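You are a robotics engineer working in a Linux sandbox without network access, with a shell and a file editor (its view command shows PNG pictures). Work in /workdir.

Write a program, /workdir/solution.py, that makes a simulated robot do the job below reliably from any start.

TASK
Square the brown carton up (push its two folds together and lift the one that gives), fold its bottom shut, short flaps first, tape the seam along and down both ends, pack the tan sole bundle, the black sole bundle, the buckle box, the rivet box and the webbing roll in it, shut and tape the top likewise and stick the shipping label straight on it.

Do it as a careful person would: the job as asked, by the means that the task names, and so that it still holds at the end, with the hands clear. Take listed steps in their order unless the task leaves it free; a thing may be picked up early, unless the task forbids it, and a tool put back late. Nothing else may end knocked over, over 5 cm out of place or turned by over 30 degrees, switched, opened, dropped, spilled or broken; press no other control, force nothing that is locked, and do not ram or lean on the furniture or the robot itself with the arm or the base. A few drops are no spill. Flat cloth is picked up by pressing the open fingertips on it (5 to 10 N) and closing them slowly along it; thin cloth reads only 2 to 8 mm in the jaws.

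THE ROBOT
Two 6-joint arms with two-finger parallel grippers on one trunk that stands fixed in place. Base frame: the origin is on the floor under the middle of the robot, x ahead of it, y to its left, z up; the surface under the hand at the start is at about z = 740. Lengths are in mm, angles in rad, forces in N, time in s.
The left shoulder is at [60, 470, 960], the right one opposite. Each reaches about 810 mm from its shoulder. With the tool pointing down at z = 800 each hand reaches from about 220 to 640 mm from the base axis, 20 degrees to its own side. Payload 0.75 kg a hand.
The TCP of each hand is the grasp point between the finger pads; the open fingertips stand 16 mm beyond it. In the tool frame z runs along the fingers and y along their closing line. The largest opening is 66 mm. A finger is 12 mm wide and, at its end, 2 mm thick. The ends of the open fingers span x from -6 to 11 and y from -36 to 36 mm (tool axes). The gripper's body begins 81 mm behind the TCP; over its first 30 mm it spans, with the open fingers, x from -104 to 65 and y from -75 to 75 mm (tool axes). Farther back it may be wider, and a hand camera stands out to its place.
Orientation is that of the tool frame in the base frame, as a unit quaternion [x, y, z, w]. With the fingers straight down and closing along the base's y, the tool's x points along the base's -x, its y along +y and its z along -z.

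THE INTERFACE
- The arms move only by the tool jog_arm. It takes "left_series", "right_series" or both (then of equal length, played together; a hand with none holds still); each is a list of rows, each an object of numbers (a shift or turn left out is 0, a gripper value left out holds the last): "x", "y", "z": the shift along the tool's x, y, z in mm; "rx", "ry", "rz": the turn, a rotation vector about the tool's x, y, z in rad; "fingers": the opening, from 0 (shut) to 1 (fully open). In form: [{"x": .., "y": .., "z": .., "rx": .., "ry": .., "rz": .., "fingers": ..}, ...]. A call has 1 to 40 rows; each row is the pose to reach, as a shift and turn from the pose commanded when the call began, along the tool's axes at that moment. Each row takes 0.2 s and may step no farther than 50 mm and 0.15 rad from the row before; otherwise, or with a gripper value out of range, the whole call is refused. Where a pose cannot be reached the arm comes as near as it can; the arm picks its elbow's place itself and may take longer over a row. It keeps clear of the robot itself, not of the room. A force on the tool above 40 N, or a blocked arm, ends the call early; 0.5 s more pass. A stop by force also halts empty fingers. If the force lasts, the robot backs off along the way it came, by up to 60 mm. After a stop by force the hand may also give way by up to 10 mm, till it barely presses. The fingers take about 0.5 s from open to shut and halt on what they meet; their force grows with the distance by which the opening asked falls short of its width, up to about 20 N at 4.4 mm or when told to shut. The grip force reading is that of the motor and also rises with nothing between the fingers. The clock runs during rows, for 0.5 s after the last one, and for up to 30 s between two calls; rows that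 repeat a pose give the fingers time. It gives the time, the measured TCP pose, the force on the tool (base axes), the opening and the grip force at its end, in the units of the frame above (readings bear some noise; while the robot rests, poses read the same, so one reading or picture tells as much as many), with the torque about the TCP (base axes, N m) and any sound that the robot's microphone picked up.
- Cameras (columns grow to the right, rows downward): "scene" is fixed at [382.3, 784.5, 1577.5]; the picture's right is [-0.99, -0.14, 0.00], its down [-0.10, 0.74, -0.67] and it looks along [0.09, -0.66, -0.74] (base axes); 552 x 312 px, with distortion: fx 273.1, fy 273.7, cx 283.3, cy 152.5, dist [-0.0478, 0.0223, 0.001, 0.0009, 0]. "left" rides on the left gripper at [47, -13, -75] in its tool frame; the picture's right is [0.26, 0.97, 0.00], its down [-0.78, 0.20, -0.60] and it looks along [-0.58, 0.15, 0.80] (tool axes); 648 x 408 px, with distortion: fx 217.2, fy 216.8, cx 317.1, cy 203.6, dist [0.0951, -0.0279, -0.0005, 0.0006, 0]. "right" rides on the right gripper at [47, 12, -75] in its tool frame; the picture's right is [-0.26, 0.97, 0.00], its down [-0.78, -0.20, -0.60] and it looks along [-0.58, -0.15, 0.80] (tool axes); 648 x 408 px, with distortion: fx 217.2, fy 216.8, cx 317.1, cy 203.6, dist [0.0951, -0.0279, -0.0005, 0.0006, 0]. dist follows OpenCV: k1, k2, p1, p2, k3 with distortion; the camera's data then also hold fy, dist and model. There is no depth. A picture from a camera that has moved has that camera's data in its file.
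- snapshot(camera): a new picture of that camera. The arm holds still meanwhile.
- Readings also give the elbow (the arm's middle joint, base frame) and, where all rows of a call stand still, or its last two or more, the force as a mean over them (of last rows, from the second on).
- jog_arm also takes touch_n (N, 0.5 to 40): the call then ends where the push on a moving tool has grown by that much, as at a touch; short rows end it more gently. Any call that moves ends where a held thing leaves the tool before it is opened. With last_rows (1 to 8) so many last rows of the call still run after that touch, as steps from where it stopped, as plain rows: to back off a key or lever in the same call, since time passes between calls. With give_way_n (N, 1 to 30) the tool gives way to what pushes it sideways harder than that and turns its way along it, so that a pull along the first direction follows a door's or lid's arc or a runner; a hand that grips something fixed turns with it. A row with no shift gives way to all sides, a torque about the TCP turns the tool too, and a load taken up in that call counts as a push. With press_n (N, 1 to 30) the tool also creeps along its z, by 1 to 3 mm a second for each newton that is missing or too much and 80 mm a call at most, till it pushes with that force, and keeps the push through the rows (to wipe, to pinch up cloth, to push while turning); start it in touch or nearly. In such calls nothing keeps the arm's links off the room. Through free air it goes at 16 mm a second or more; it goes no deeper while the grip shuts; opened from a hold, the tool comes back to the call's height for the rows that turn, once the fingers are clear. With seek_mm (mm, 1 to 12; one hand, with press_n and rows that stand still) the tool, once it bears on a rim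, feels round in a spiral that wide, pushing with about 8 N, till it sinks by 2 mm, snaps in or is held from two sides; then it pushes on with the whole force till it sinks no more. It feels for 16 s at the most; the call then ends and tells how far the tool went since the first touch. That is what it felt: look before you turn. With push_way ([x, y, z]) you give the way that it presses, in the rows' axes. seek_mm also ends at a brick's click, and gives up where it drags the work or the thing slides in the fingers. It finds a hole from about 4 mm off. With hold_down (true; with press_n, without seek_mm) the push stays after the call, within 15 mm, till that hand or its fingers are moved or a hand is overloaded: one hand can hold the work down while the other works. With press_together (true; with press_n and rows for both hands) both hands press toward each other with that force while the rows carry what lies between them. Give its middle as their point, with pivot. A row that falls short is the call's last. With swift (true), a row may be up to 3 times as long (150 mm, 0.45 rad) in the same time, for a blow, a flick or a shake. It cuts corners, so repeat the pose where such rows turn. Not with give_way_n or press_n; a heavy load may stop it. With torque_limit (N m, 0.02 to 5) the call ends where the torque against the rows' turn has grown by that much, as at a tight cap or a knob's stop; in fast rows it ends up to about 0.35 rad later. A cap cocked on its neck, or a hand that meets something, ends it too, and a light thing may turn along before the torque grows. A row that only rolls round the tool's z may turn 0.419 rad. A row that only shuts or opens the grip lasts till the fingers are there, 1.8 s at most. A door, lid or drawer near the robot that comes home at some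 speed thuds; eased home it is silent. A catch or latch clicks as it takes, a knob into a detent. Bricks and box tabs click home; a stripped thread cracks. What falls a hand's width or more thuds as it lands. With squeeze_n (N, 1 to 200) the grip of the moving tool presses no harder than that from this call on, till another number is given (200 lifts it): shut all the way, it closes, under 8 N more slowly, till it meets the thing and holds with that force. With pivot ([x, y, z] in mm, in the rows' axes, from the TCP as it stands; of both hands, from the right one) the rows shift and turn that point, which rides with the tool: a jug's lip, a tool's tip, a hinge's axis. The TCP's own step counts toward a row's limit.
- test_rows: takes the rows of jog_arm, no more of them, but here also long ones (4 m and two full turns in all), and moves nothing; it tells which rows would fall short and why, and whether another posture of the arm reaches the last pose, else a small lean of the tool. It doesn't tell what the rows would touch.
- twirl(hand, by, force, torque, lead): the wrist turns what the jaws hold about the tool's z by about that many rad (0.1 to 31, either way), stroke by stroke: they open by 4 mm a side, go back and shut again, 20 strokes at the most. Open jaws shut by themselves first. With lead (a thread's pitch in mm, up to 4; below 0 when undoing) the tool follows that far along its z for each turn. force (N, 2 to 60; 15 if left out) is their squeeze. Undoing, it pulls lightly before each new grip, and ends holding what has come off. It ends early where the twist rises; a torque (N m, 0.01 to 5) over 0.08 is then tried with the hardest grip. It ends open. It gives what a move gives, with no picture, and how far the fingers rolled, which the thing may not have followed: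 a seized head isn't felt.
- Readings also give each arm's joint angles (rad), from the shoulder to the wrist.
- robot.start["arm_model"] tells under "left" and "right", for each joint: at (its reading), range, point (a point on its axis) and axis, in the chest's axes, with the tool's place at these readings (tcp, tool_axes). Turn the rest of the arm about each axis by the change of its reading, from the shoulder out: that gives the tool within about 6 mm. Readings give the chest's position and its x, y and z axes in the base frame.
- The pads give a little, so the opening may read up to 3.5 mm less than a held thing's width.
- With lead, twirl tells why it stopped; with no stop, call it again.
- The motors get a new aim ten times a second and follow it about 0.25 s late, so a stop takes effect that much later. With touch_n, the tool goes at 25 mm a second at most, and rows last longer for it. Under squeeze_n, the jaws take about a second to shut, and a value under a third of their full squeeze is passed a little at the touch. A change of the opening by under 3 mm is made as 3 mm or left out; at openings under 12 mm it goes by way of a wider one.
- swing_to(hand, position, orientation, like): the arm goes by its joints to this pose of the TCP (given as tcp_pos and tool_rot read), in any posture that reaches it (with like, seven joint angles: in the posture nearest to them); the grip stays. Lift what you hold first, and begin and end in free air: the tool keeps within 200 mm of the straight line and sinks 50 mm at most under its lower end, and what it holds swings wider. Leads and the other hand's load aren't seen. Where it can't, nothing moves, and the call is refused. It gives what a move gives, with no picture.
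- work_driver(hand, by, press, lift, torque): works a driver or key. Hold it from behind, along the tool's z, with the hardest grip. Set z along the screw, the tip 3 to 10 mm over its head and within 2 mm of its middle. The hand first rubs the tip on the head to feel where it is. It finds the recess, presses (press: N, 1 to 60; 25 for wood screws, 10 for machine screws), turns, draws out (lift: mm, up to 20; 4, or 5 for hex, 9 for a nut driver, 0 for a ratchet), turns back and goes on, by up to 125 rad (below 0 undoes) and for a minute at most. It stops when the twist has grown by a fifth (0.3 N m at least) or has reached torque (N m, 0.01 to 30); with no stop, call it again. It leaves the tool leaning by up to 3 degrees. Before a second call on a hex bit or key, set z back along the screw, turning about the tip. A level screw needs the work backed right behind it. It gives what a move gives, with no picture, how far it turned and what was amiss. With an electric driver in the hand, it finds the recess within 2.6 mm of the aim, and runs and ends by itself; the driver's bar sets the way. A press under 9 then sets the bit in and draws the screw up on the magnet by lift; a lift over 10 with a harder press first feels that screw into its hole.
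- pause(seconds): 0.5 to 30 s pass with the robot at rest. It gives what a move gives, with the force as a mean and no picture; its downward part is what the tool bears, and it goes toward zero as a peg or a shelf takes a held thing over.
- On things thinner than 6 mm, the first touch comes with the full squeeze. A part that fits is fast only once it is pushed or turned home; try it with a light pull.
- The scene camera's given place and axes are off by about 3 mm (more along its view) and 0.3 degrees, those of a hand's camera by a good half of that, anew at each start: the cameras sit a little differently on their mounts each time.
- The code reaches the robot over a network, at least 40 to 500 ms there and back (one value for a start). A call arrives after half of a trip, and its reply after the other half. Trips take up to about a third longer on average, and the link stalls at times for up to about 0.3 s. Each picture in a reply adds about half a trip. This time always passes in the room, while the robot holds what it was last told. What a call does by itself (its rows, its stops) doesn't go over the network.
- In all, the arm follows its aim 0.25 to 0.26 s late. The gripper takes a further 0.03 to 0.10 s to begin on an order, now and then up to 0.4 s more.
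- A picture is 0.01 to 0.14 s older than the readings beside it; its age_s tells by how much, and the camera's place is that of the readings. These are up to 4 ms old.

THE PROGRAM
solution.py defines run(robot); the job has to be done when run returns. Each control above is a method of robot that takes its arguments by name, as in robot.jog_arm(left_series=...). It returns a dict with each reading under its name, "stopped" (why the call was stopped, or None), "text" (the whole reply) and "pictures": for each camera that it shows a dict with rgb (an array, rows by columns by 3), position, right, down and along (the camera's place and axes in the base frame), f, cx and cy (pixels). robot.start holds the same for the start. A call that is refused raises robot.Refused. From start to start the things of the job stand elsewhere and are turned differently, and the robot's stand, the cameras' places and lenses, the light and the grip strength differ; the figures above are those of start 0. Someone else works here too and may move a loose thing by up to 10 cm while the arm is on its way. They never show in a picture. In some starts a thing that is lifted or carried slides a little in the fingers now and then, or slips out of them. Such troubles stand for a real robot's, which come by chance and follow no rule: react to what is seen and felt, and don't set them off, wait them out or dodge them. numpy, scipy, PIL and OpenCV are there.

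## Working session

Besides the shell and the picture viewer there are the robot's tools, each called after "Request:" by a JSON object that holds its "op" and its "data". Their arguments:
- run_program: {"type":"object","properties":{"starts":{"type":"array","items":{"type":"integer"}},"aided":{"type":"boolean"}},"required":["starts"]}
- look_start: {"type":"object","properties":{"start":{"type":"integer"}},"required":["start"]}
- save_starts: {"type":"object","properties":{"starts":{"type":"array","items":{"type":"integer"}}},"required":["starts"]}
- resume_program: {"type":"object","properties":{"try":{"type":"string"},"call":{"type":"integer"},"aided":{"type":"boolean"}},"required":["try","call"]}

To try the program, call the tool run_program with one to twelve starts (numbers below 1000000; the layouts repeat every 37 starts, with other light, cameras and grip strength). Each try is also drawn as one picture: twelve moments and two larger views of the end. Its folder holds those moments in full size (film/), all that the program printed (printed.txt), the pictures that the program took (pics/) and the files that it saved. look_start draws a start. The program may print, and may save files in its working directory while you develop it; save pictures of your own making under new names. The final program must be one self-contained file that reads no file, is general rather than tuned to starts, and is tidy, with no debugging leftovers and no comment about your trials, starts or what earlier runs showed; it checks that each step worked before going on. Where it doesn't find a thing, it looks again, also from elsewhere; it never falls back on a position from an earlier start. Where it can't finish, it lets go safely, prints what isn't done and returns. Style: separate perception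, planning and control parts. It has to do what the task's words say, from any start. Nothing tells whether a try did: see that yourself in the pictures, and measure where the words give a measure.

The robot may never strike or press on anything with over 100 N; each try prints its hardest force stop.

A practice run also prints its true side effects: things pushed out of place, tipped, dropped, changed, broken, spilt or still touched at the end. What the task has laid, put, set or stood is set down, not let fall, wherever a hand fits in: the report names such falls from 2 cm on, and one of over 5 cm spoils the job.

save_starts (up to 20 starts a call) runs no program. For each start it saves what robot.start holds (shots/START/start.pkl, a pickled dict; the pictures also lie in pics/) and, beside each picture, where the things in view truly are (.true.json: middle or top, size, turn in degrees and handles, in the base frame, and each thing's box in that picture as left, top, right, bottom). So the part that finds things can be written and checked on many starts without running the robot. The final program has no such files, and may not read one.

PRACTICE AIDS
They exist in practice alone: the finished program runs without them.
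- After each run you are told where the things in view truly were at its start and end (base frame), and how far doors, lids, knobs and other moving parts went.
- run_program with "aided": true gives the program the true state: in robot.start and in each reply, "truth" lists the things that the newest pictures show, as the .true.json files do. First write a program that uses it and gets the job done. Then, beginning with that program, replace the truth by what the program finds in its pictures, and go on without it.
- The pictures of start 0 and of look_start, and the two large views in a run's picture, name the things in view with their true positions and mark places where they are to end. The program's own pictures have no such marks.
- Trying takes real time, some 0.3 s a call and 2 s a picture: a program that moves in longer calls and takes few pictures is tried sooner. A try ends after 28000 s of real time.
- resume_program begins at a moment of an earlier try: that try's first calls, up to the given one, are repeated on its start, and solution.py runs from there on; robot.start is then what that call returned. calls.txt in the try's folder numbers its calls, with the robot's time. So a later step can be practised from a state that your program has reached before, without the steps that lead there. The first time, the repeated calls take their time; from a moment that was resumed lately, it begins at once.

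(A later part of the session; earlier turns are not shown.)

Request:
{"op": "run_program", "data": {"starts": [133,139,130,118,125,129,117,120], "aided": true}}

```text
start 133: the program ran to its end; ended at 1507 s after 731 calls; force stops 0; side effects: none; picture: runs/083_start133/film.png
truly, at the start (base frame, mm): brown carton middle [484.0, 60.0, 742.0], turned -96.0 degrees; tan sole bundle middle [381.0, -439.0, 768.0], turned -4.0 degrees; brown carton inside top [439.0, 65.0, 823.0], turned -96.0 degrees; black sole bundle middle [470.0, -449.0, 768.0], turned -4.0 degrees; buckle box middle [391.0, -284.0, 767.0], turned -11.0 degrees; rivet box middle [469.0, -293.0, 765.0], turned -11.0 degrees; webbing roll middle [549.0, -317.0, 761.0], turned -7.0 degrees; shipping label middle [575.0, 410.0, 824.0], turned -90.0 degrees; sample board middle [463.0, -383.0, 744.0], turned -7.0 degrees; brown carton left bottom flap middle [400.0, 100.0, 748.0], turned to 0.0 degrees (shut 90.0, open 0.0); brown carton front bottom flap middle [393.0, 70.0, 742.0], turned to 0.0 degrees (shut 90.0, open 0.0); brown carton left wall middle [487.0, 90.0, 748.0], turned to 2.0 degrees (shut 90.0, open 0.0); brown carton back bottom flap middle [375.0, -89.0, 751.0], turned to 0.0 degrees (shut 90.0, open 0.0); brown carton right wall middle [463.0, -129.0, 745.0], turned to 2.0 degrees (shut 90.0, open 0.0); brown carton right top flap middle [550.0, -138.0, 745.0], turned to -0.0 degrees (shut 90.0, open 0.0); brown carton back wall middle [466.0, -99.0, 751.0], turned to 178.0 degrees (shut 90.0, open 0.0)
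truly, at the end (base frame, mm): brown carton middle [446.0, -71.0, 792.0], turned -123.0 degrees; shipping label middle [341.0, -6.0, 845.0], turned -35.0 degrees; sample board middle [463.0, -383.0, 744.0], turned -7.0 degrees; brown carton right top flap middle [338.0, -87.0, 839.0], turned to 90.0 degrees (shut 90.0, open 0.0); red tape gun middle [508.0, 266.0, 778.0], turned 1.0 degrees; tape and label board middle [510.0, 335.0, 744.0], turned -90.0 degrees; brown carton right wall middle [316.0, -121.0, 792.0], turned to 89.9 degrees (shut 90.0, open 0.0); label feeder middle [601.0, 410.0, 786.0], turned -90.0 degrees; brown carton front top flap middle [411.0, -49.0, 843.0], turned to 90.3 degrees (shut 90.0, open 0.0); brown carton left top flap middle [415.0, 33.0, 839.0], turned to 90.0 degrees (shut 90.0, open 0.0); brown carton left wall middle [437.0, 68.0, 792.0], turned to 89.9 degrees (shut 90.0, open 0.0); brown carton back top flap middle [342.0, -5.0, 843.0], turned to 90.2 degrees (shut 90.0, open 0.0)
truly, parts that move: brown carton left bottom flap turns from 90 (shut) to 0 (open) degrees: 0 at the start, 0 to 136.2 on the way, 89.8 at the end; brown carton front bottom flap turns from 90 (shut) to 0 (open) degrees: 0 at the start, -0.2 to 90.3 on the way, 90.1 at the end; brown carton left wall turns from 90 (shut) to 0 (open) degrees: 2 at the start, 2 to 135 on the way, 89.9 at the end; brown carton back bottom flap turns from 90 (shut) to 0 (open) degrees: 0 at the start, -6 to 90.3 on the way, 90 at the end; brown carton right wall turns from 90 (shut) to 0 (open) degrees: 2 at the start, 2 to 91.8 on the way, 89.9 at the end; brown carton right top flap turns from 90 (shut) to 0 (open) degrees: -0 at the start, -0 to 136.1 on the way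, 90 at the end; brown carton back wall turns from 90 (shut) to 0 (open) degrees: 178 at the start, 45 to 178 on the way, 90.1 at the end; brown carton right bottom flap turns from 90 (shut) to 0 (open) degrees: -0 at the start, -0 to 139.9 on the way, 89.7 at the end
729 finished

start 139: the program ran to its end; ended at 1319 s after 723 calls; force stops 0; side effects: none; picture: runs/083_start139/film.png
truly, at the start (base frame, mm): tan sole bundle middle [427.0, -172.0, 768.0], turned -84.0 degrees; brown carton inside top [395.0, 150.0, 823.0], turned -90.0 degrees; black sole bundle middle [431.0, -262.0, 768.0], turned -84.0 degrees; buckle box middle [581.0, -156.0, 767.0], turned -91.0 degrees; rivet box middle [585.0, -234.0, 765.0], turned -91.0 degrees; webbing roll middle [574.0, -318.0, 761.0], turned -87.0 degrees; shipping label middle [517.0, 510.0, 824.0], turned -86.0 degrees; brown carton left bottom flap middle [352.0, 180.0, 748.0], turned to 0.0 degrees (shut 90.0, open 0.0); brown carton front bottom flap middle [349.0, 150.0, 742.0], turned to 0.0 degrees (shut 90.0, open 0.0); brown carton left wall middle [440.0, 180.0, 748.0], turned to 2.0 degrees (shut 90.0, open 0.0); brown carton back bottom flap middle [349.0, -10.0, 751.0], turned to 0.0 degrees (shut 90.0, open 0.0); brown carton back wall middle [440.0, -10.0, 751.0], turned to 178.0 degrees (shut 90.0, open 0.0); brown carton left top flap middle [527.0, 180.0, 748.0], turned to 0.0 degrees (shut 90.0, open 0.0); brown carton front top flap middle [531.0, 150.0, 742.0], turned to 0.0 degrees (shut 90.0, open 0.0); brown carton back top flap middle [531.0, -10.0, 751.0], turned to 0.0 degrees (shut 90.0, open 0.0); red tape gun middle [455.0, 356.0, 778.0], turned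 4.0 degrees
truly, at the end (base frame, mm): brown carton middle [448.0, -46.0, 792.0], turned -130.0 degrees; shipping label middle [355.0, 28.0, 845.0], turned -44.0 degrees; red tape gun middle [461.0, 362.0, 778.0], turned 4.0 degrees; tape and label board middle [457.0, 431.0, 744.0], turned -86.0 degrees; label feeder middle [543.0, 512.0, 786.0], turned -86.0 degrees; sample board middle [496.0, -245.0, 744.0], turned -87.0 degrees; brown carton right top flap middle [338.0, -49.0, 839.0], turned to 90.0 degrees (shut 90.0, open 0.0); brown carton left top flap middle [431.0, 60.0, 839.0], turned to 90.0 degrees (shut 90.0, open 0.0); brown carton right wall middle [312.0, -80.0, 792.0], turned to 89.0 degrees (shut 90.0, open 0.0); brown carton back top flap middle [352.0, 31.0, 843.0], turned to 90.2 degrees (shut 90.0, open 0.0); brown carton left wall middle [456.0, 91.0, 792.0], turned to 89.0 degrees (shut 90.0, open 0.0); brown carton back wall middle [321.0, 57.0, 792.0], turned to 91.0 degrees (shut 90.0, open 0.0); brown carton front top flap middle [417.0, -20.0, 843.0], turned to 90.3 degrees (shut 90.0, open 0.0)
truly, parts that move: brown carton left bottom flap turns from 90 (shut) to 0 (open) degrees: 0 at the start, -0.1 to 138.5 on the way, 89.7 at the end; brown carton front bottom flap turns from 90 (shut) to 0 (open) degrees: 0 at the start, -0.3 to 90.3 on the way, 90.1 at the end; brown carton left wall turns from 90 (shut) to 0 (open) degrees: 2 at the start, 2 to 135 on the way, 89 at the end; brown carton back bottom flap turns from 90 (shut) to 0 (open) degrees: 0 at the start, -6.3 to 90.3 on the way, 90 at the end; brown carton back wall turns from 90 (shut) to 0 (open) degrees: 178 at the start, 45 to 178 on the way, 91 at the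 end; brown carton left top flap turns from 90 (shut) to 0 (open) degrees: 0 at the start, 0 to 132.6 on the way, 90 at the end; brown carton front top flap turns from 90 (shut) to 0 (open) degrees: 0 at the start, -74.2 to 90.3 on the way, 90.3 at the end; brown carton back top flap turns from 90 (shut) to 0 (open) degrees: 0 at the start, -77 to 90.3 on the way, 90.2 at the end
721 finished

start 130: the program ran to its end; ended at 1637 s after 765 calls; force stops 0; side effects: none; picture: runs/083_start130/film.png
truly, at the start (base frame, mm): tan sole bundle middle [345.0, -328.0, 768.0], turned -83.0 degrees; brown carton inside top [325.0, 5.0, 823.0], turned -91.0 degrees; black sole bundle middle [351.0, -418.0, 768.0], turned -83.0 degrees; buckle box middle [499.0, -310.0, 767.0], turned -90.0 degrees; rivet box middle [504.0, -388.0, 765.0], turned -90.0 degrees; webbing roll middle [495.0, -472.0, 761.0], turned -86.0 degrees; shipping label middle [485.0, 354.0, 824.0], turned -91.0 degrees; brown carton left wall middle [370.0, 34.0, 748.0], turned to 2.0 degrees (shut 90.0, open 0.0); brown carton left bottom flap middle [283.0, 35.0, 748.0], turned to 0.0 degrees (shut 90.0, open 0.0); brown carton front bottom flap middle [279.0, 5.0, 742.0], turned to 0.0 degrees (shut 90.0, open 0.0); brown carton left top flap middle [458.0, 33.0, 748.0], turned to 0.0 degrees (shut 90.0, open 0.0); brown carton front top flap middle [461.0, 3.0, 742.0], turned to 0.0 degrees (shut 90.0, open 0.0); red tape gun middle [411.0, 206.0, 778.0], turned -1.0 degrees; brown carton back wall middle [368.0, -156.0, 751.0], turned to 178.0 degrees (shut 90.0, open 0.0); brown carton back bottom flap middle [277.0, -155.0, 751.0], turned to 0.0 degrees (shut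 90.0, open 0.0); sample board middle [415.0, -399.0, 744.0], turned -86.0 degrees
truly, at the end (base frame, mm): brown carton middle [445.0, -98.0, 792.0], turned -128.0 degrees; shipping label middle [347.0, -28.0, 845.0], turned -42.0 degrees; sample board middle [415.0, -399.0, 744.0], turned -86.0 degrees; label feeder middle [512.0, 354.0, 786.0], turned -91.0 degrees; tape and label board middle [419.0, 281.0, 744.0], turned -91.0 degrees; red tape gun middle [417.0, 206.0, 778.0], turned 1.0 degrees; brown carton right top flap middle [336.0, -104.0, 839.0], turned to 90.0 degrees (shut 90.0, open 0.0); brown carton right wall middle [311.0, -136.0, 792.0], turned to 89.4 degrees (shut 90.0, open 0.0); brown carton front top flap middle [412.0, -73.0, 843.0], turned to 90.3 degrees (shut 90.0, open 0.0); brown carton back top flap middle [347.0, -23.0, 843.0], turned to 90.2 degrees (shut 90.0, open 0.0); brown carton left top flap middle [424.0, 8.0, 839.0], turned to 90.0 degrees (shut 90.0, open 0.0)
truly, parts that move: brown carton left wall turns from 90 (shut) to 0 (open) degrees: 2 at the start, 2 to 135 on the way, 89.4 at the end; brown carton left bottom flap turns from 90 (shut) to 0 (open) degrees: 0 at the start, 0 to 137.5 on the way, 89.7 at the end; brown carton front bottom flap turns from 90 (shut) to 0 (open) degrees: 0 at the start, -0.1 to 90.3 on the way, 89.9 at the end; brown carton left top flap turns from 90 (shut) to 0 (open) degrees: 0 at the start, 0 to 135.5 on the way, 90 at the end; brown carton front top flap turns from 90 (shut) to 0 (open) degrees: 0 at the start, -76.3 to 90.3 on the way, 90.3 at the end; brown carton back wall turns from 90 (shut) to 0 (open) degrees: 178 at the start, 45 to 178 on the way, 90.6 at the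 end; brown carton back bottom flap turns from 90 (shut) to 0 (open) degrees: 0 at the start, -6.4 to 90.3 on the way, 90 at the end; brown carton back top flap turns from 90 (shut) to 0 (open) degrees: 0 at the start, -76.6 to 90.3 on the way, 90.2 at the end
572 Trouble: the right arm cannot reach [280. -55. 896.]
763 finished

start 118: the program ran to its end; ended at 1282 s after 724 calls; force stops 0; side effects: none; picture: runs/083_start118/film.png
truly, at the start (base frame, mm): tan sole bundle middle [364.0, -173.0, 768.0], turned -88.0 degrees; brown carton inside top [368.0, 152.0, 823.0], turned -92.0 degrees; black sole bundle middle [363.0, -263.0, 768.0], turned -88.0 degrees; buckle box middle [519.0, -167.0, 767.0], turned -95.0 degrees; rivet box middle [518.0, -245.0, 765.0], turned -95.0 degrees; webbing roll middle [503.0, -328.0, 761.0], turned -91.0 degrees; shipping label middle [525.0, 510.0, 824.0], turned -90.0 degrees; brown carton left bottom flap middle [327.0, 183.0, 748.0], turned to 0.0 degrees (shut 90.0, open 0.0); brown carton front bottom flap middle [322.0, 153.0, 742.0], turned to 0.0 degrees (shut 90.0, open 0.0); brown carton left wall middle [414.0, 181.0, 748.0], turned to 2.0 degrees (shut 90.0, open 0.0); brown carton back bottom flap middle [317.0, -6.0, 751.0], turned to 0.0 degrees (shut 90.0, open 0.0); brown carton left top flap middle [501.0, 178.0, 748.0], turned to 0.0 degrees (shut 90.0, open 0.0); brown carton back wall middle [408.0, -9.0, 751.0], turned to 178.0 degrees (shut 90.0, open 0.0); brown carton front top flap middle [504.0, 148.0, 742.0], turned to 0.0 degrees (shut 90.0, open 0.0); red tape gun middle [454.0, 360.0, 778.0], turned 0.0 degrees; brown carton back top flap middle [500.0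, -12.0, 751.0], turned to 0.0 degrees (shut 90.0, open 0.0)
truly, at the end (base frame, mm): brown carton middle [448.0, -25.0, 792.0], turned -122.0 degrees; shipping label middle [344.0, 36.0, 845.0], turned -35.0 degrees; red tape gun middle [459.0, 368.0, 778.0], turned 1.0 degrees; tape and label board middle [460.0, 435.0, 744.0], turned -90.0 degrees; sample board middle [428.0, -249.0, 744.0], turned -91.0 degrees; brown carton left top flap middle [416.0, 78.0, 839.0], turned to 90.0 degrees (shut 90.0, open 0.0); label feeder middle [551.0, 510.0, 786.0], turned -90.0 degrees; brown carton left wall middle [438.0, 113.0, 792.0], turned to 89.7 degrees (shut 90.0, open 0.0); brown carton back top flap middle [344.0, 39.0, 843.0], turned to 90.2 degrees (shut 90.0, open 0.0); brown carton right top flap middle [341.0, -42.0, 839.0], turned to 90.0 degrees (shut 90.0, open 0.0); brown carton right wall middle [320.0, -77.0, 792.0], turned to 89.7 degrees (shut 90.0, open 0.0); brown carton back wall middle [309.0, 61.0, 792.0], turned to 90.3 degrees (shut 90.0, open 0.0); brown carton front top flap middle [414.0, -3.0, 843.0], turned to 90.3 degrees (shut 90.0, open 0.0)
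truly, parts that move: brown carton left bottom flap turns from 90 (shut) to 0 (open) degrees: 0 at the start, 0 to 139.3 on the way, 89.7 at the end; brown carton front bottom flap turns from 90 (shut) to 0 (open) degrees: 0 at the start, -1.3 to 90.3 on the way, 90.1 at the end; brown carton left wall turns from 90 (shut) to 0 (open) degrees: 2 at the start, 2 to 135 on the way, 89.7 at the end; brown carton back bottom flap turns from 90 (shut) to 0 (open) degrees: 0 at the start, -5.7 to 90.3 on the way, 90 at the end; brown carton left top flap turns from 90 (shut) to 0 (open) degrees: 0 at the start, 0 to 135.3 on the way, 90 at the end; brown carton back wall turns from 90 (shut) to 0 (open) degrees: 178 at the start, 45 to 178 on the way, 90.3 at the end; brown carton front top flap turns from 90 (shut) to 0 (open) degrees: 0 at the start, -77.3 to 90.3 on the way, 90.3 at the end; brown carton back top flap turns from 90 (shut) to 0 (open) degrees: 0 at the start, -82.4 to 90.3 on the way, 90.2 at the end
722 finished

start 125: the program ran to its end; ended at 1626 s after 759 calls; force stops 0; side effects: none; picture: runs/083_start125/film.png
truly, at the start (base frame, mm): brown carton middle [443.0, 199.0, 742.0], turned -91.0 degrees; tan sole bundle middle [403.0, -127.0, 768.0], turned -87.0 degrees; brown carton inside top [398.0, 200.0, 823.0], turned -91.0 degrees; black sole bundle middle [402.0, -217.0, 768.0], turned -87.0 degrees; buckle box middle [558.0, -120.0, 767.0], turned -94.0 degrees; rivet box middle [557.0, -198.0, 765.0], turned -94.0 degrees; webbing roll middle [542.0, -281.0, 761.0], turned -90.0 degrees; shipping label middle [550.0, 555.0, 824.0], turned -92.0 degrees; brown carton left wall middle [443.0, 229.0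, 748.0], turned to 2.0 degrees (shut 90.0, open 0.0); brown carton left bottom flap middle [356.0, 231.0, 748.0], turned to 0.0 degrees (shut 90.0, open 0.0); brown carton left top flap middle [531.0, 228.0, 748.0], turned to 0.0 degrees (shut 90.0, open 0.0); red tape gun middle [473.0, 408.0, 778.0], turned -2.0 degrees; brown carton front bottom flap middle [352.0, 200.0, 742.0], turned to 0.0 degrees (shut 90.0, open 0.0); brown carton front top flap middle [534.0, 198.0, 742.0], turned to 0.0 degrees (shut 90.0, open 0.0); brown carton back wall middle [441.0, 39.0, 751.0], turned to 178.0 degrees (shut 90.0, open 0.0); tape and label board middle [482.0, 483.0, 744.0], turned -92.0 degrees
truly, at the end (base frame, mm): brown carton middle [445.0, 15.0, 792.0], turned -127.0 degrees; shipping label middle [345.0, 85.0, 845.0], turned -39.0 degrees; red tape gun middle [475.0, 411.0, 778.0], turned -3.0 degrees; brown carton left top flap middle [422.0, 122.0, 839.0], turned to 89.9 degrees (shut 90.0, open 0.0); brown carton back top flap middle [346.0, 89.0, 843.0], turned to 90.2 degrees (shut 90.0, open 0.0); tape and label board middle [483.0, 482.0, 744.0], turned -92.0 degrees; brown carton left wall middle [446.0, 154.0, 792.0], turned to 89.9 degrees (shut 90.0, open 0.0); brown carton back wall middle [314.0, 113.0, 792.0], turned to 90.1 degrees (shut 90.0, open 0.0); sample board middle [467.0, -203.0, 744.0], turned -90.0 degrees; label feeder middle [577.0, 554.0, 786.0], turned -92.0 degrees; brown carton front top flap middle [412.0, 40.0, 843.0], turned to 90.2 degrees (shut 90.0, open 0.0); brown carton right top flap middle [337.0, 7.0, 839.0], turned to 89.9 degrees (shut 90.0, open 0.0); brown carton right wall middle [312.0, -25.0, 792.0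], turned to 89.9 degrees (shut 90.0, open 0.0)
truly, parts that move: brown carton left wall turns from 90 (shut) to 0 (open) degrees: 2 at the start, 2 to 135 on the way, 89.9 at the end; brown carton left bottom flap turns from 90 (shut) to 0 (open) degrees: 0 at the start, 0 to 137.2 on the way, 89.7 at the end; brown carton left top flap turns from 90 (shut) to 0 (open) degrees: 0 at the start, 0 to 133.4 on the way, 89.9 at the end; brown carton front bottom flap turns from 90 (shut) to 0 (open) degrees: 0 at the start, -0.1 to 90.3 on the way, 90 at the end; brown carton front top flap turns from 90 (shut) to 0 (open) degrees: 0 at the start, -76.9 to 90.3 on the way, 90.2 at the end; brown carton back wall turns from 90 (shut) to 0 (open) degrees: 178 at the start, 45 to 178 on the way, 90.1 at the end; brown carton back bottom flap turns from 90 (shut) to 0 (open) degrees: 0 at the start, -5.9 to 90.3 on the way, 90 at the end; brown carton right wall turns from 90 (shut) to 0 (open) degrees: 2 at the start, 2 to 92.3 on the way, 89.9 at the end
757 finished

start 129: the program ran to its end; ended at 871 s after 426 calls; force stops 0; side effects: none; picture: runs/083_start129/film.png
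truly, at the start (base frame, mm): tan sole bundle middle [514.0, -185.0, 768.0], turned -93.0 degrees; brown carton inside top [461.0, 152.0, 823.0], turned -100.0 degrees; black sole bundle middle [504.0, -275.0, 768.0], turned -93.0 degrees; buckle box middle [669.0, -195.0, 767.0], turned -100.0 degrees; rivet box middle [660.0, -272.0, 765.0], turned -100.0 degrees; webbing roll middle [636.0, -353.0, 761.0], turned -96.0 degrees; shipping label middle [625.0, 510.0, 824.0], turned -90.0 degrees; brown carton left bottom flap middle [424.0, 189.0, 748.0], turned to 0.0 degrees (shut 90.0, open 0.0); brown carton front bottom flap middle [415.0, 160.0, 742.0], turned to 0.0 degrees (shut 90.0, open 0.0); brown carton back bottom flap middle [387.0, 3.0, 751.0], turned to 0.0 degrees (shut 90.0, open 0.0); brown carton left wall middle [510.0, 174.0, 748.0], turned to 2.0 degrees (shut 90.0, open 0.0); brown carton back wall middle [477.0, -13.0, 751.0], turned to 178.0 degrees (shut 90.0, open 0.0); brown carton left top flap middle [596.0, 159.0, 748.0], turned to 0.0 degrees (shut 90.0, open 0.0); brown carton front top flap middle [595.0, 129.0, 742.0], turned to 0.0 degrees (shut 90.0, open 0.0); brown carton back top flap middle [567.0, -28.0, 751.0], turned to 0.0 degrees (shut 90.0, open 0.0); red tape gun middle [554.0, 360.0, 778.0], turned 0.0 degrees
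truly, at the end (base frame, mm): tan sole bundle middle [514.0, -185.0, 768.0], turned -93.0 degrees; brown carton inside top [424.0, -9.0, 916.0], turned -130.0 degrees; black sole bundle middle [504.0, -275.0, 768.0], turned -93.0 degrees; buckle box middle [669.0, -195.0, 767.0], turned -100.0 degrees; rivet box middle [660.0, -272.0, 765.0], turned -100.0 degrees; webbing roll middle [636.0, -353.0, 761.0], turned -96.0 degrees; shipping label middle [625.0, 510.0, 824.0], turned -90.0 degrees; brown carton right wall middle [353.0, -96.0, 871.0], turned to 89.4 degrees (shut 90.0, open 0.0); brown carton right bottom flap middle [379.0, -64.0, 918.0], turned to 90.0 degrees (shut 90.0, open 0.0); brown carton back bottom flap middle [455.0, -36.0, 922.0], turned to 90.3 degrees (shut 90.0, open 0.0); red tape gun middle [565.0, 363.0, 778.0], turned -1.0 degrees; brown carton front bottom flap middle [393.0, 17.0, 922.0], turned to 90.3 degrees (shut 90.0, open 0.0); brown carton right top flap middle [353.0, -95.0, 784.0], turned to 0.3 degrees (shut 90.0, open 0.0); brown carton back wall middle [486.0, -62.0, 871.0], turned to 90.6 degrees (shut 90.0, open 0.0); tape and label board middle [560.0, 435.0, 744.0], turned -90.0 degrees; sample board middle [571.0, -267.0, 744.0], turned -96.0 degrees
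truly, parts that move: brown carton left bottom flap turns from 90 (shut) to 0 (open) degrees: 0 at the start, 0 to 135.7 on the way, 90 at the end; brown carton front bottom flap turns from 90 (shut) to 0 (open) degrees: 0 at the start, -1.5 to 90.3 on the way, 90.3 at the end; brown carton back bottom flap turns from 90 (shut) to 0 (open) degrees: 0 at the start, -5.9 to 90.3 on the way, 90.3 at the end; brown carton left wall turns from 90 (shut) to 0 (open) degrees: 2 at the start, 2 to 135 on the way, 89.4 at the end; brown carton back wall turns from 90 (shut) to 0 (open) degrees: 178 at the start, 45 to 178 on the way, 90.6 at the end; brown carton left top flap turns from 90 (shut) to 0 (open) degrees: 0 at the start, 0 to 0.3 on the way, 0.3 at the end; brown carton front top flap turns from 90 (shut) to 0 (open) degrees: 0 at the start, -3.7 to 1.7 on the way, -0.5 at the end; brown carton back top flap turns from 90 (shut) to 0 (open) degrees: 0 at the start, 0 to 2.1 on the way, 1.6 at the end
248 Trouble: the gun has twisted in the fingers
303 Trouble: the right arm cannot reach [554. -50. 963.]
360 Trouble: the right arm cannot reach [556. -52. 963.]
412 Trouble: the right arm cannot reach [556. -51. 963.]
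424 GAVE UP taping the bottom

start 117: the program ran to its end; ended at 1448 s after 835 calls; force stops 0; side effects: rivet box was let fall 4 cm into its place; picture: runs/083_start117/film.png
truly, at the start (base frame, mm): tan sole bundle middle [392.0, -234.0, 768.0], turned -91.0 degrees; brown carton inside top [337.0, 33.0, 823.0], turned -21.0 degrees; black sole bundle middle [387.0, -324.0, 768.0], turned -91.0 degrees; buckle box middle [548.0, -236.0, 767.0], turned -98.0 degrees; rivet box middle [543.0, -314.0, 765.0], turned -98.0 degrees; webbing roll middle [523.0, -396.0, 761.0], turned -94.0 degrees; shipping label middle [494.0, 456.0, 824.0], turned -92.0 degrees; sample board middle [453.0, -313.0, 744.0], turned -94.0 degrees; brown carton left wall middle [325.0, 85.0, 748.0], turned to 2.0 degrees (shut 90.0, open 0.0); brown carton left bottom flap middle [294.0, 4.0, 748.0], turned to 0.0 degrees (shut 90.0, open 0.0); brown carton front bottom flap middle [320.0, -11.0, 742.0], turned to 0.0 degrees (shut 90.0, open 0.0); brown carton left top flap middle [356.0, 167.0, 748.0], turned to 0.0 degrees (shut 90.0, open 0.0); brown carton front top flap middle [386.0, 160.0, 742.0], turned to 0.0 degrees (shut 90.0, open 0.0); brown carton back bottom flap middle [470.0, -68.0, 751.0], turned to 0.0 degrees (shut 90.0, open 0.0); brown carton right bottom flap middle [499.0, -75.0, 745.0], turned to -0.0 degrees (shut 90.0, open 0.0); brown carton back wall middle [502.0, 18.0, 751.0], turned to 178.0 degrees (shut 90.0, open 0.0)
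truly, at the end (base frame, mm): brown carton middle [449.0, -73.0, 792.0], turned -133.0 degrees; rivet box middle [542.0, -313.0, 765.0], turned -98.0 degrees; shipping label middle [360.0, 7.0, 845.0], turned -46.0 degrees; red tape gun middle [435.0, 311.0, 778.0], turned -1.0 degrees; tape and label board middle [426.0, 384.0, 744.0], turned -92.0 degrees; label feeder middle [520.0, 455.0, 786.0], turned -92.0 degrees; sample board middle [453.0, -314.0, 744.0], turned -94.0 degrees; brown carton right top flap middle [341.0, -69.0, 839.0], turned to 90.0 degrees (shut 90.0, open 0.0); brown carton right wall middle [313.0, -99.0, 792.0], turned to 90.2 degrees (shut 90.0, open 0.0); brown carton front top flap middle [419.0, -46.0, 843.0], turned to 90.3 degrees (shut 90.0, open 0.0); brown carton left top flap middle [438.0, 35.0, 839.0], turned to 90.0 degrees (shut 90.0, open 0.0); brown carton back top flap middle [360.0, 11.0, 843.0], turned to 90.2 degrees (shut 90.0, open 0.0); brown carton back wall middle [330.0, 39.0, 792.0], turned to 89.8 degrees (shut 90.0, open 0.0); brown carton left wall middle [466.0, 65.0, 792.0], turned to 90.2 degrees (shut 90.0, open 0.0)
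truly, parts that move: brown carton left wall turns from 90 (shut) to 0 (open) degrees: 2 at the start, 2 to 135 on the way, 90.2 at the end; brown carton left bottom flap turns from 90 (shut) to 0 (open) degrees: 0 at the start, 0 to 131.9 on the way, 89.7 at the end; brown carton front bottom flap turns from 90 (shut) to 0 (open) degrees: 0 at the start, -1 to 90.3 on the way, 90 at the end; brown carton left top flap turns from 90 (shut) to 0 (open) degrees: 0 at the start, 0 to 135.9 on the way, 90 at the end; brown carton front top flap turns from 90 (shut) to 0 (open) degrees: 0 at the start, -76.7 to 90.3 on the way, 90.3 at the end; brown carton back bottom flap turns from 90 (shut) to 0 (open) degrees: 0 at the start, -5.7 to 90.3 on the way, 90 at the end; brown carton right bottom flap turns from 90 (shut) to 0 (open) degrees: -0 at the start, -0 to 140.2 on the way, 89.7 at the end; brown carton back wall turns from 90 (shut) to 0 (open) degrees: 178 at the start, 45 to 178 on the way, 89.8 at the end
472 Trouble: a move was stopped: stopped in row 4 (right hand): the held thing left the tool; the commanded pose is now the measured one
Not done: the tape seems to leave a part of a seam bare
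833 finished

start 120: the program ran to its end; ended at 704 s after 378 calls; force stops 0; side effects: none; picture: runs/083_start120/film.png
truly, at the start (base frame, mm): tan sole bundle middle [438.0, -178.0, 768.0], turned -95.0 degrees; brown carton inside top [455.0, 167.0, 823.0], turned -100.0 degrees; black sole bundle middle [426.0, -267.0, 768.0], turned -95.0 degrees; buckle box middle [592.0, -191.0, 767.0], turned -102.0 degrees; rivet box middle [582.0, -268.0, 765.0], turned -102.0 degrees; webbing roll middle [556.0, -348.0, 761.0], turned -98.0 degrees; shipping label middle [525.0, 510.0, 824.0], turned -90.0 degrees; brown carton left bottom flap middle [418.0, 204.0, 748.0], turned to 0.0 degrees (shut 90.0, open 0.0); brown carton front bottom flap middle [409.0, 174.0, 742.0], turned to 0.0 degrees (shut 90.0, open 0.0); brown carton left wall middle [504.0, 189.0, 748.0], turned to 2.0 degrees (shut 90.0, open 0.0); red tape gun middle [454.0, 360.0, 778.0], turned 0.0 degrees; brown carton back bottom flap middle [383.0, 17.0, 751.0], turned to 0.0 degrees (shut 90.0, open 0.0); brown carton back wall middle [473.0, 2.0, 751.0], turned to 178.0 degrees (shut 90.0, open 0.0); brown carton left top flap middle [591.0, 174.0, 748.0], turned to 0.0 degrees (shut 90.0, open 0.0); brown carton front top flap middle [589.0, 144.0, 742.0], turned to 0.0 degrees (shut 90.0, open 0.0); tape and label board middle [460.0, 435.0, 744.0], turned -90.0 degrees
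truly, at the end (base frame, mm): brown carton middle [461.0, -2.0, 792.0], turned -87.0 degrees; tan sole bundle middle [437.0, -181.0, 768.0], turned -95.0 degrees; black sole bundle middle [426.0, -267.0, 768.0], turned -95.0 degrees; buckle box middle [592.0, -191.0, 767.0], turned -102.0 degrees; rivet box middle [582.0, -268.0, 765.0], turned -102.0 degrees; webbing roll middle [556.0, -348.0, 761.0], turned -98.0 degrees; shipping label middle [525.0, 510.0, 824.0], turned -90.0 degrees; red tape gun middle [458.0, 359.0, 778.0], turned 0.0 degrees; brown carton right top flap middle [385.0, -118.0, 880.0], turned to -0.0 degrees (shut 90.0, open 0.0); brown carton left top flap middle [374.0, 106.0, 880.0], turned to -0.0 degrees (shut 90.0, open 0.0); tape and label board middle [460.0, 435.0, 744.0], turned -90.0 degrees; label feeder middle [551.0, 510.0, 786.0], turned -90.0 degrees; sample board middle [492.0, -261.0, 744.0], turned -98.0 degrees; brown carton right wall middle [384.0, -118.0, 792.0], turned to 89.7 degrees (shut 90.0, open 0.0); brown carton left wall middle [374.0, 106.0, 792.0], turned to 89.7 degrees (shut 90.0, open 0.0); brown carton back top flap middle [270.0, -11.0, 873.0], turned to -41.6 degrees (shut 90.0, open 0.0)
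truly, parts that move: brown carton left bottom flap turns from 90 (shut) to 0 (open) degrees: 0 at the start, 0 to 138.8 on the way, 89.9 at the end; brown carton front bottom flap turns from 90 (shut) to 0 (open) degrees: 0 at the start, -0.2 to 90.3 on the way, 90.2 at the end; brown carton left wall turns from 90 (shut) to 0 (open) degrees: 2 at the start, 2 to 135 on the way, 89.7 at the end; brown carton back bottom flap turns from 90 (shut) to 0 (open) degrees: 0 at the start, -5.9 to 90.3 on the way, 90.2 at the end; brown carton back wall turns from 90 (shut) to 0 (open) degrees: 178 at the start, 45 to 178 on the way, 90.3 at the end; brown carton left top flap turns from 90 (shut) to 0 (open) degrees: 0 at the start, 0 to 0 on the way, -0 at the end; brown carton front top flap turns from 90 (shut) to 0 (open) degrees: 0 at the start, -72.2 to 1 on the way, -39 at the end; brown carton right bottom flap turns from 90 (shut) to 0 (open) degrees: -0 at the start, -0 to 138.8 on the way, 89.9 at the end
338 Trouble: the hand has no room to take the tan sole bundle
349 Trouble: the hand has no room to take the tan sole bundle
360 Trouble: the hand has no room to take the tan sole bundle
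371 Trouble: the hand has no room to take the tan sole bundle
376 GAVE UP packing the tan sole bundle
```

```bash
cd /workdir && cat lg2.sh; W=190 ./lg2.sh 083_start117 440 520; cat /tmp/mockall.out | cut -c1-200 | head -40
```

```text
#!/bin/bash
# lg2.sh RUN from to [grep -v pattern]
awk -v a=$2 -v b=$3 '$1>=a && $1<=b' runs/$1/log.txt | sed 's/  */ /g' | cut -d' ' -f2,5- | grep -v "${4:-zzzz}" | cut -c1-${W:-210}
442 MOVED buckle box [-1. -6. 0.] [546.0, -242.0, 767.0] -97.0 0
443 grip r tip[ 543 -242 774] lag[-2 -1 -1] F[0 0 3] w49
444 INHAND buckle box [-3. 0. 5.] tilt 5 w 47.9
444 done U 374,-48 h94.4 sh90 f-42 l0 b-42 r-0
444 > put_in
450 share right 0.98 
450 share scene 1.00 U 374,-48 h94.4 sh90 f-42 l0 b-42 r-0
455 MOVED buckle box [ 0. -1. -7.] [413.0, -48.0, 762.0] -85.0 0
455 grip r tip[410 -47 775] lag[ 3 0 -1] F[1 1 2] w62
456 done U 374,-52 h94.1 sh90 f-42 l0 b-42 r-0
457 in buckle box True ([413.0, -48.0, 762.0], 0)
457 == 9 packing the rivet box
458 > pick_up right rivet box
462 refine rivet box [-2, -1, 0, 0] from [-2, -2, 0, 0]
464 refine rivet box [-2, -1, 0, 0] from [-2, -1, 0, 0]
471 grip r tip[ 541 -315 769] lag[0 0 1] F[0 0 3] w41
472 INHAND rivet box [-6. 2. 45.] tilt 0 w 35.0
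472 !! stopped in row 4 (right hand): the held thing left the tool; the commanded pose is now the measured one
472 TROUBLE a move was stopped: stopped in row 4 (right hand): the held thing left the tool; the commanded pose is now the measured one ['pack', 'pick_up', 'go', 'move', 'play']
472 > recover
473 !! stopped in row 1 (right hand): the held thing left the tool; the commanded pose is now the measured one
474 held U 374,-51 h94.2 sh90 f-42 l0 b-42 r-0 l tip[ 331 378 1051] lag[-1 0 0] F[-2 0 0] w66 r tip[ 544 -314 815] lag[0 0 0] F[0 0 0] w0
475 grip r tip[ 544 -314 815] lag[0 0 0] F[ 0 -1 0] w16
477 grip l tip[ 331 378 1051] lag[-1 0 0] F[ 0 1 -1] w66
478 done U 374,-51 h94.2 sh90 f-42 l0 b-42 r-0
483 SEEN U 374,-53 h93.9 sh90 f-41 l-1 b-41 r-7 (0.85) TRUE U 374,-51 h94.2 sh90 f-42 l0 b-42 r-0
485 in rivet box False ([542.0, -313.0, 765.0], 0)
487 in rivet box True ([542.0, -313.0, 765.0], 0)
487 == 10 packing the webbing roll
488 > pick_up right webbing roll
491 refine webbing roll [-3, -1, 0, 0] from [-2, -1, 0, 0]
493 refine webbing roll [-3, -1, 0, 0] from [-3, -1, 0, 0]
497 grip r tip[ 520 -395 761] lag[-1 2 0] F[0 0 4] w53
498 INHAND webbing roll [-3. 1. -0.] tilt 1 w 53.1
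498 done U 374,-51 h94.2 sh90 f-42 l0 b-42 r-0
498 > put_in
501 share right 0.95 
501 share scene 1.00 U 374,-52 h94.1 sh90 f-42 l0 b-42 r-0
506 MOVED webbing roll [ 0. 0. -6.] [399.0, -54.0, 792.0] -89.0 0
506 grip r tip[397 -54 795] lag[ 3 -3 -1] F[-1 0 2] w66
507 done U 374,-51 h94.2 sh90 f-42 l0 b-42 r-0
508 in webbing roll True ([399.0, -54.0, 792.0], 0)
508 == 11 shutting the top
513 SEEN U 374,-52 h93.9 sh90 f-41 l-2 b-40 r-6 (0.82) TRUE U 374,-51 h94.2 sh90 f-42 l0 b-42 r-0
513 > bend (20, -15)
[0] 487 finished| calls 489 sim 1182s cpu 27s|

[1] 463 finished| calls 465 sim 1124s cpu 26s|

[2] 464 finished| calls 466 sim 1131s cpu 25s open_tube/r/tan s:2 flip/l/gun:2|

[3] 501 finished| calls 503 sim 1187s cpu 28s open_tube/l/gun:1|

[4] 489 finished| calls 491 sim 1170s cpu 29s shift_flat/r/tan s:2 open_tube/l/gun:2|

[5] 503 finished| calls 505 sim 1190s cpu 33s open_tube/r/tan s:2|

[6] 508 finished| calls 510 sim 1198s cpu 122s open_tube/r/tan s:2|

[7] 491 finished| calls 493 sim 1170s cpu 122s shift_flat/r/tan s:1 open_tube/l/gun:-3 open_tube/r/tan s:1|

[8] 487 finished| calls 489 sim 1167s cpu 26s|

[9] 492 finished| calls 494 sim 1186s cpu 31s shift_flat/l/gun:-2 shift_flat/r/tan s:1 open_tube/l/gun:-0 open_tube/r/tan s:2|

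[10] 487 finished| calls 489 sim 1161s cpu 31s open_tube/l/gun:1 open_tube/r/tan s:2|

[11] 490 finished| calls 492 sim 1173s cpu 30s open_tube/l/gun:-1|

[12] 502 finished| calls 504 sim 1189s cpu 31s open_tube/l/gun:3|

[13] 503 finished| calls 505 sim 1191s cpu 30s open_tube/l/gun:3|

[14] 503 finished| calls 505 sim 1207s cpu 44s open_tube/l/gun:-1|

[15] 487 finished| calls 489 sim 1156s cpu 30s shift_flat/r/tan s:2 open_tube/l/gun:2|

[16] 503 finished| calls 505 sim 1208s cpu 34s|

[17] 504 finished| calls 506 sim 1197s cpu 33s open_tube/l/gun:1|

[18] 490 finished| calls 492 sim 1172s cpu 39s|

[19] 501 finished| calls 503 sim 1182s cpu 34s shift_flat/r/tan s:1 open_tube/l/gun:-2 flip/l/gun:2|
```

```bash
cd /workdir && grep -n "def lies_in" -B2 -A28 src/percept.py; cat t19.py; python3 - <<'E'
import cv2,numpy as np
a=[cv2.imread(f'runs/083_start117/p{n}_right.png') for n in (457,485,487,508)]
cv2.imwrite('v/a.png',np.vstack([np.hstack(a[:2]),np.hstack(a[2:])]))
E
```

```text
725-
726-
727:def lies_in(view, carton, name):
728-    """Whether the colour of one of the goods shows inside the open carton."""
729-    colour, _, size, height = MARKS[name]
730-    inside = np.dstack(np.meshgrid(np.arange(-104, 105, 3.0), np.arange(-75, 76, 3.0), 0, indexing='ij'))
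731-    votes = evidence([view], colour, TABLE_Z + 20 + height, place(carton.rim, inside)[..., :2])
732-    return 9 * np.sum(votes > 0.2) > 0.12 * np.prod(size)
733-
734-
735-def card_share(view, carton):
736-    """The share of the carton's visible outline area that shows card; 1 if too little of it is in view."""
737-    shown = view.colour('card')[silhouette(view, carton.solids())]
738-    return shown.mean() if len(shown) > 1500 else 1.0
739-
740-
741-def tape_contrasts(views, carton):
742-    """Up the right end, along the seam and down the left end: how much more orange the middle is than the sides."""
743-    end = LENGTH / 2 + CARD
744-    stations = ([(shift(-end, 0, -down) @ ry(-90)) for down in (30, 12)] + [shift(along) for along in range(-100, 101, 20)]
745-                + [(shift(end, 0, -down) @ ry(90)) for down in (12, 30)])
746-    across = np.array([[(x, sign * y, 0) for x in (-4, 0, 4) for y in ys for sign in (1, -1)] for ys in ((8, 14), (36, 44))])
747-    found = np.full(len(stations), np.nan)
748-    for k, station in enumerate(stations):
749-        T = carton.rim @ station
750-        for view in views:
751-            pixels = view.project(place(T, across.reshape(-1, 3)))[0].reshape(2, -1, 2)
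752-            if unit(view.pose[:3, 3] - T[:3, 3]) @ T[:3, 2] > 0.25 and not view.sample(view.hidden, pixels, 1).any():
753-                middle, sides = np.median(view.sample(view.r - view.b, pixels), axis=1)
754-                found[k] = np.fmax(found[k], middle - sides)
755-    return found
"""t19.py RUN colour calls..: picture and colour map around a thing"""
from vlib import *
run,name=sys.argv[1],sys.argv[2]; ims=[]
for s in load(run):
    if s['n'] in map(int,sys.argv[3:]):
        v=view_of(s); T=tthing(name,s['truth']); px=v.project(boxes_of(name,T)[0])[0]; lo=np.maximum(px.min(0)-20,0).astype(int); hi=(px.max(0)+20).astype(int)
        for im in (draw(v,[]),grey(2*v.colour(MARKS[name][0])-1)):
            im=im[lo[1]:hi[1],lo[0]:hi[0]]
            if im.size: k=200/max(im.shape[:2]); ims.append(cv2.resize(im,None,fx=k,fy=k,interpolation=cv2.INTER_CUBIC))
        q=v.project(place(T,[(30,0,36),(-30,0,36),(0,20,36),(0,0,36)]))[0][None]
        print(s['n'],'r',v.sample(v.r,q).round(2).tolist(),'b',v.sample(v.b,q).round(2).tolist(),'l',v.sample(v.light,q).round(1))
tile(ims,6,'v/a.png')
```

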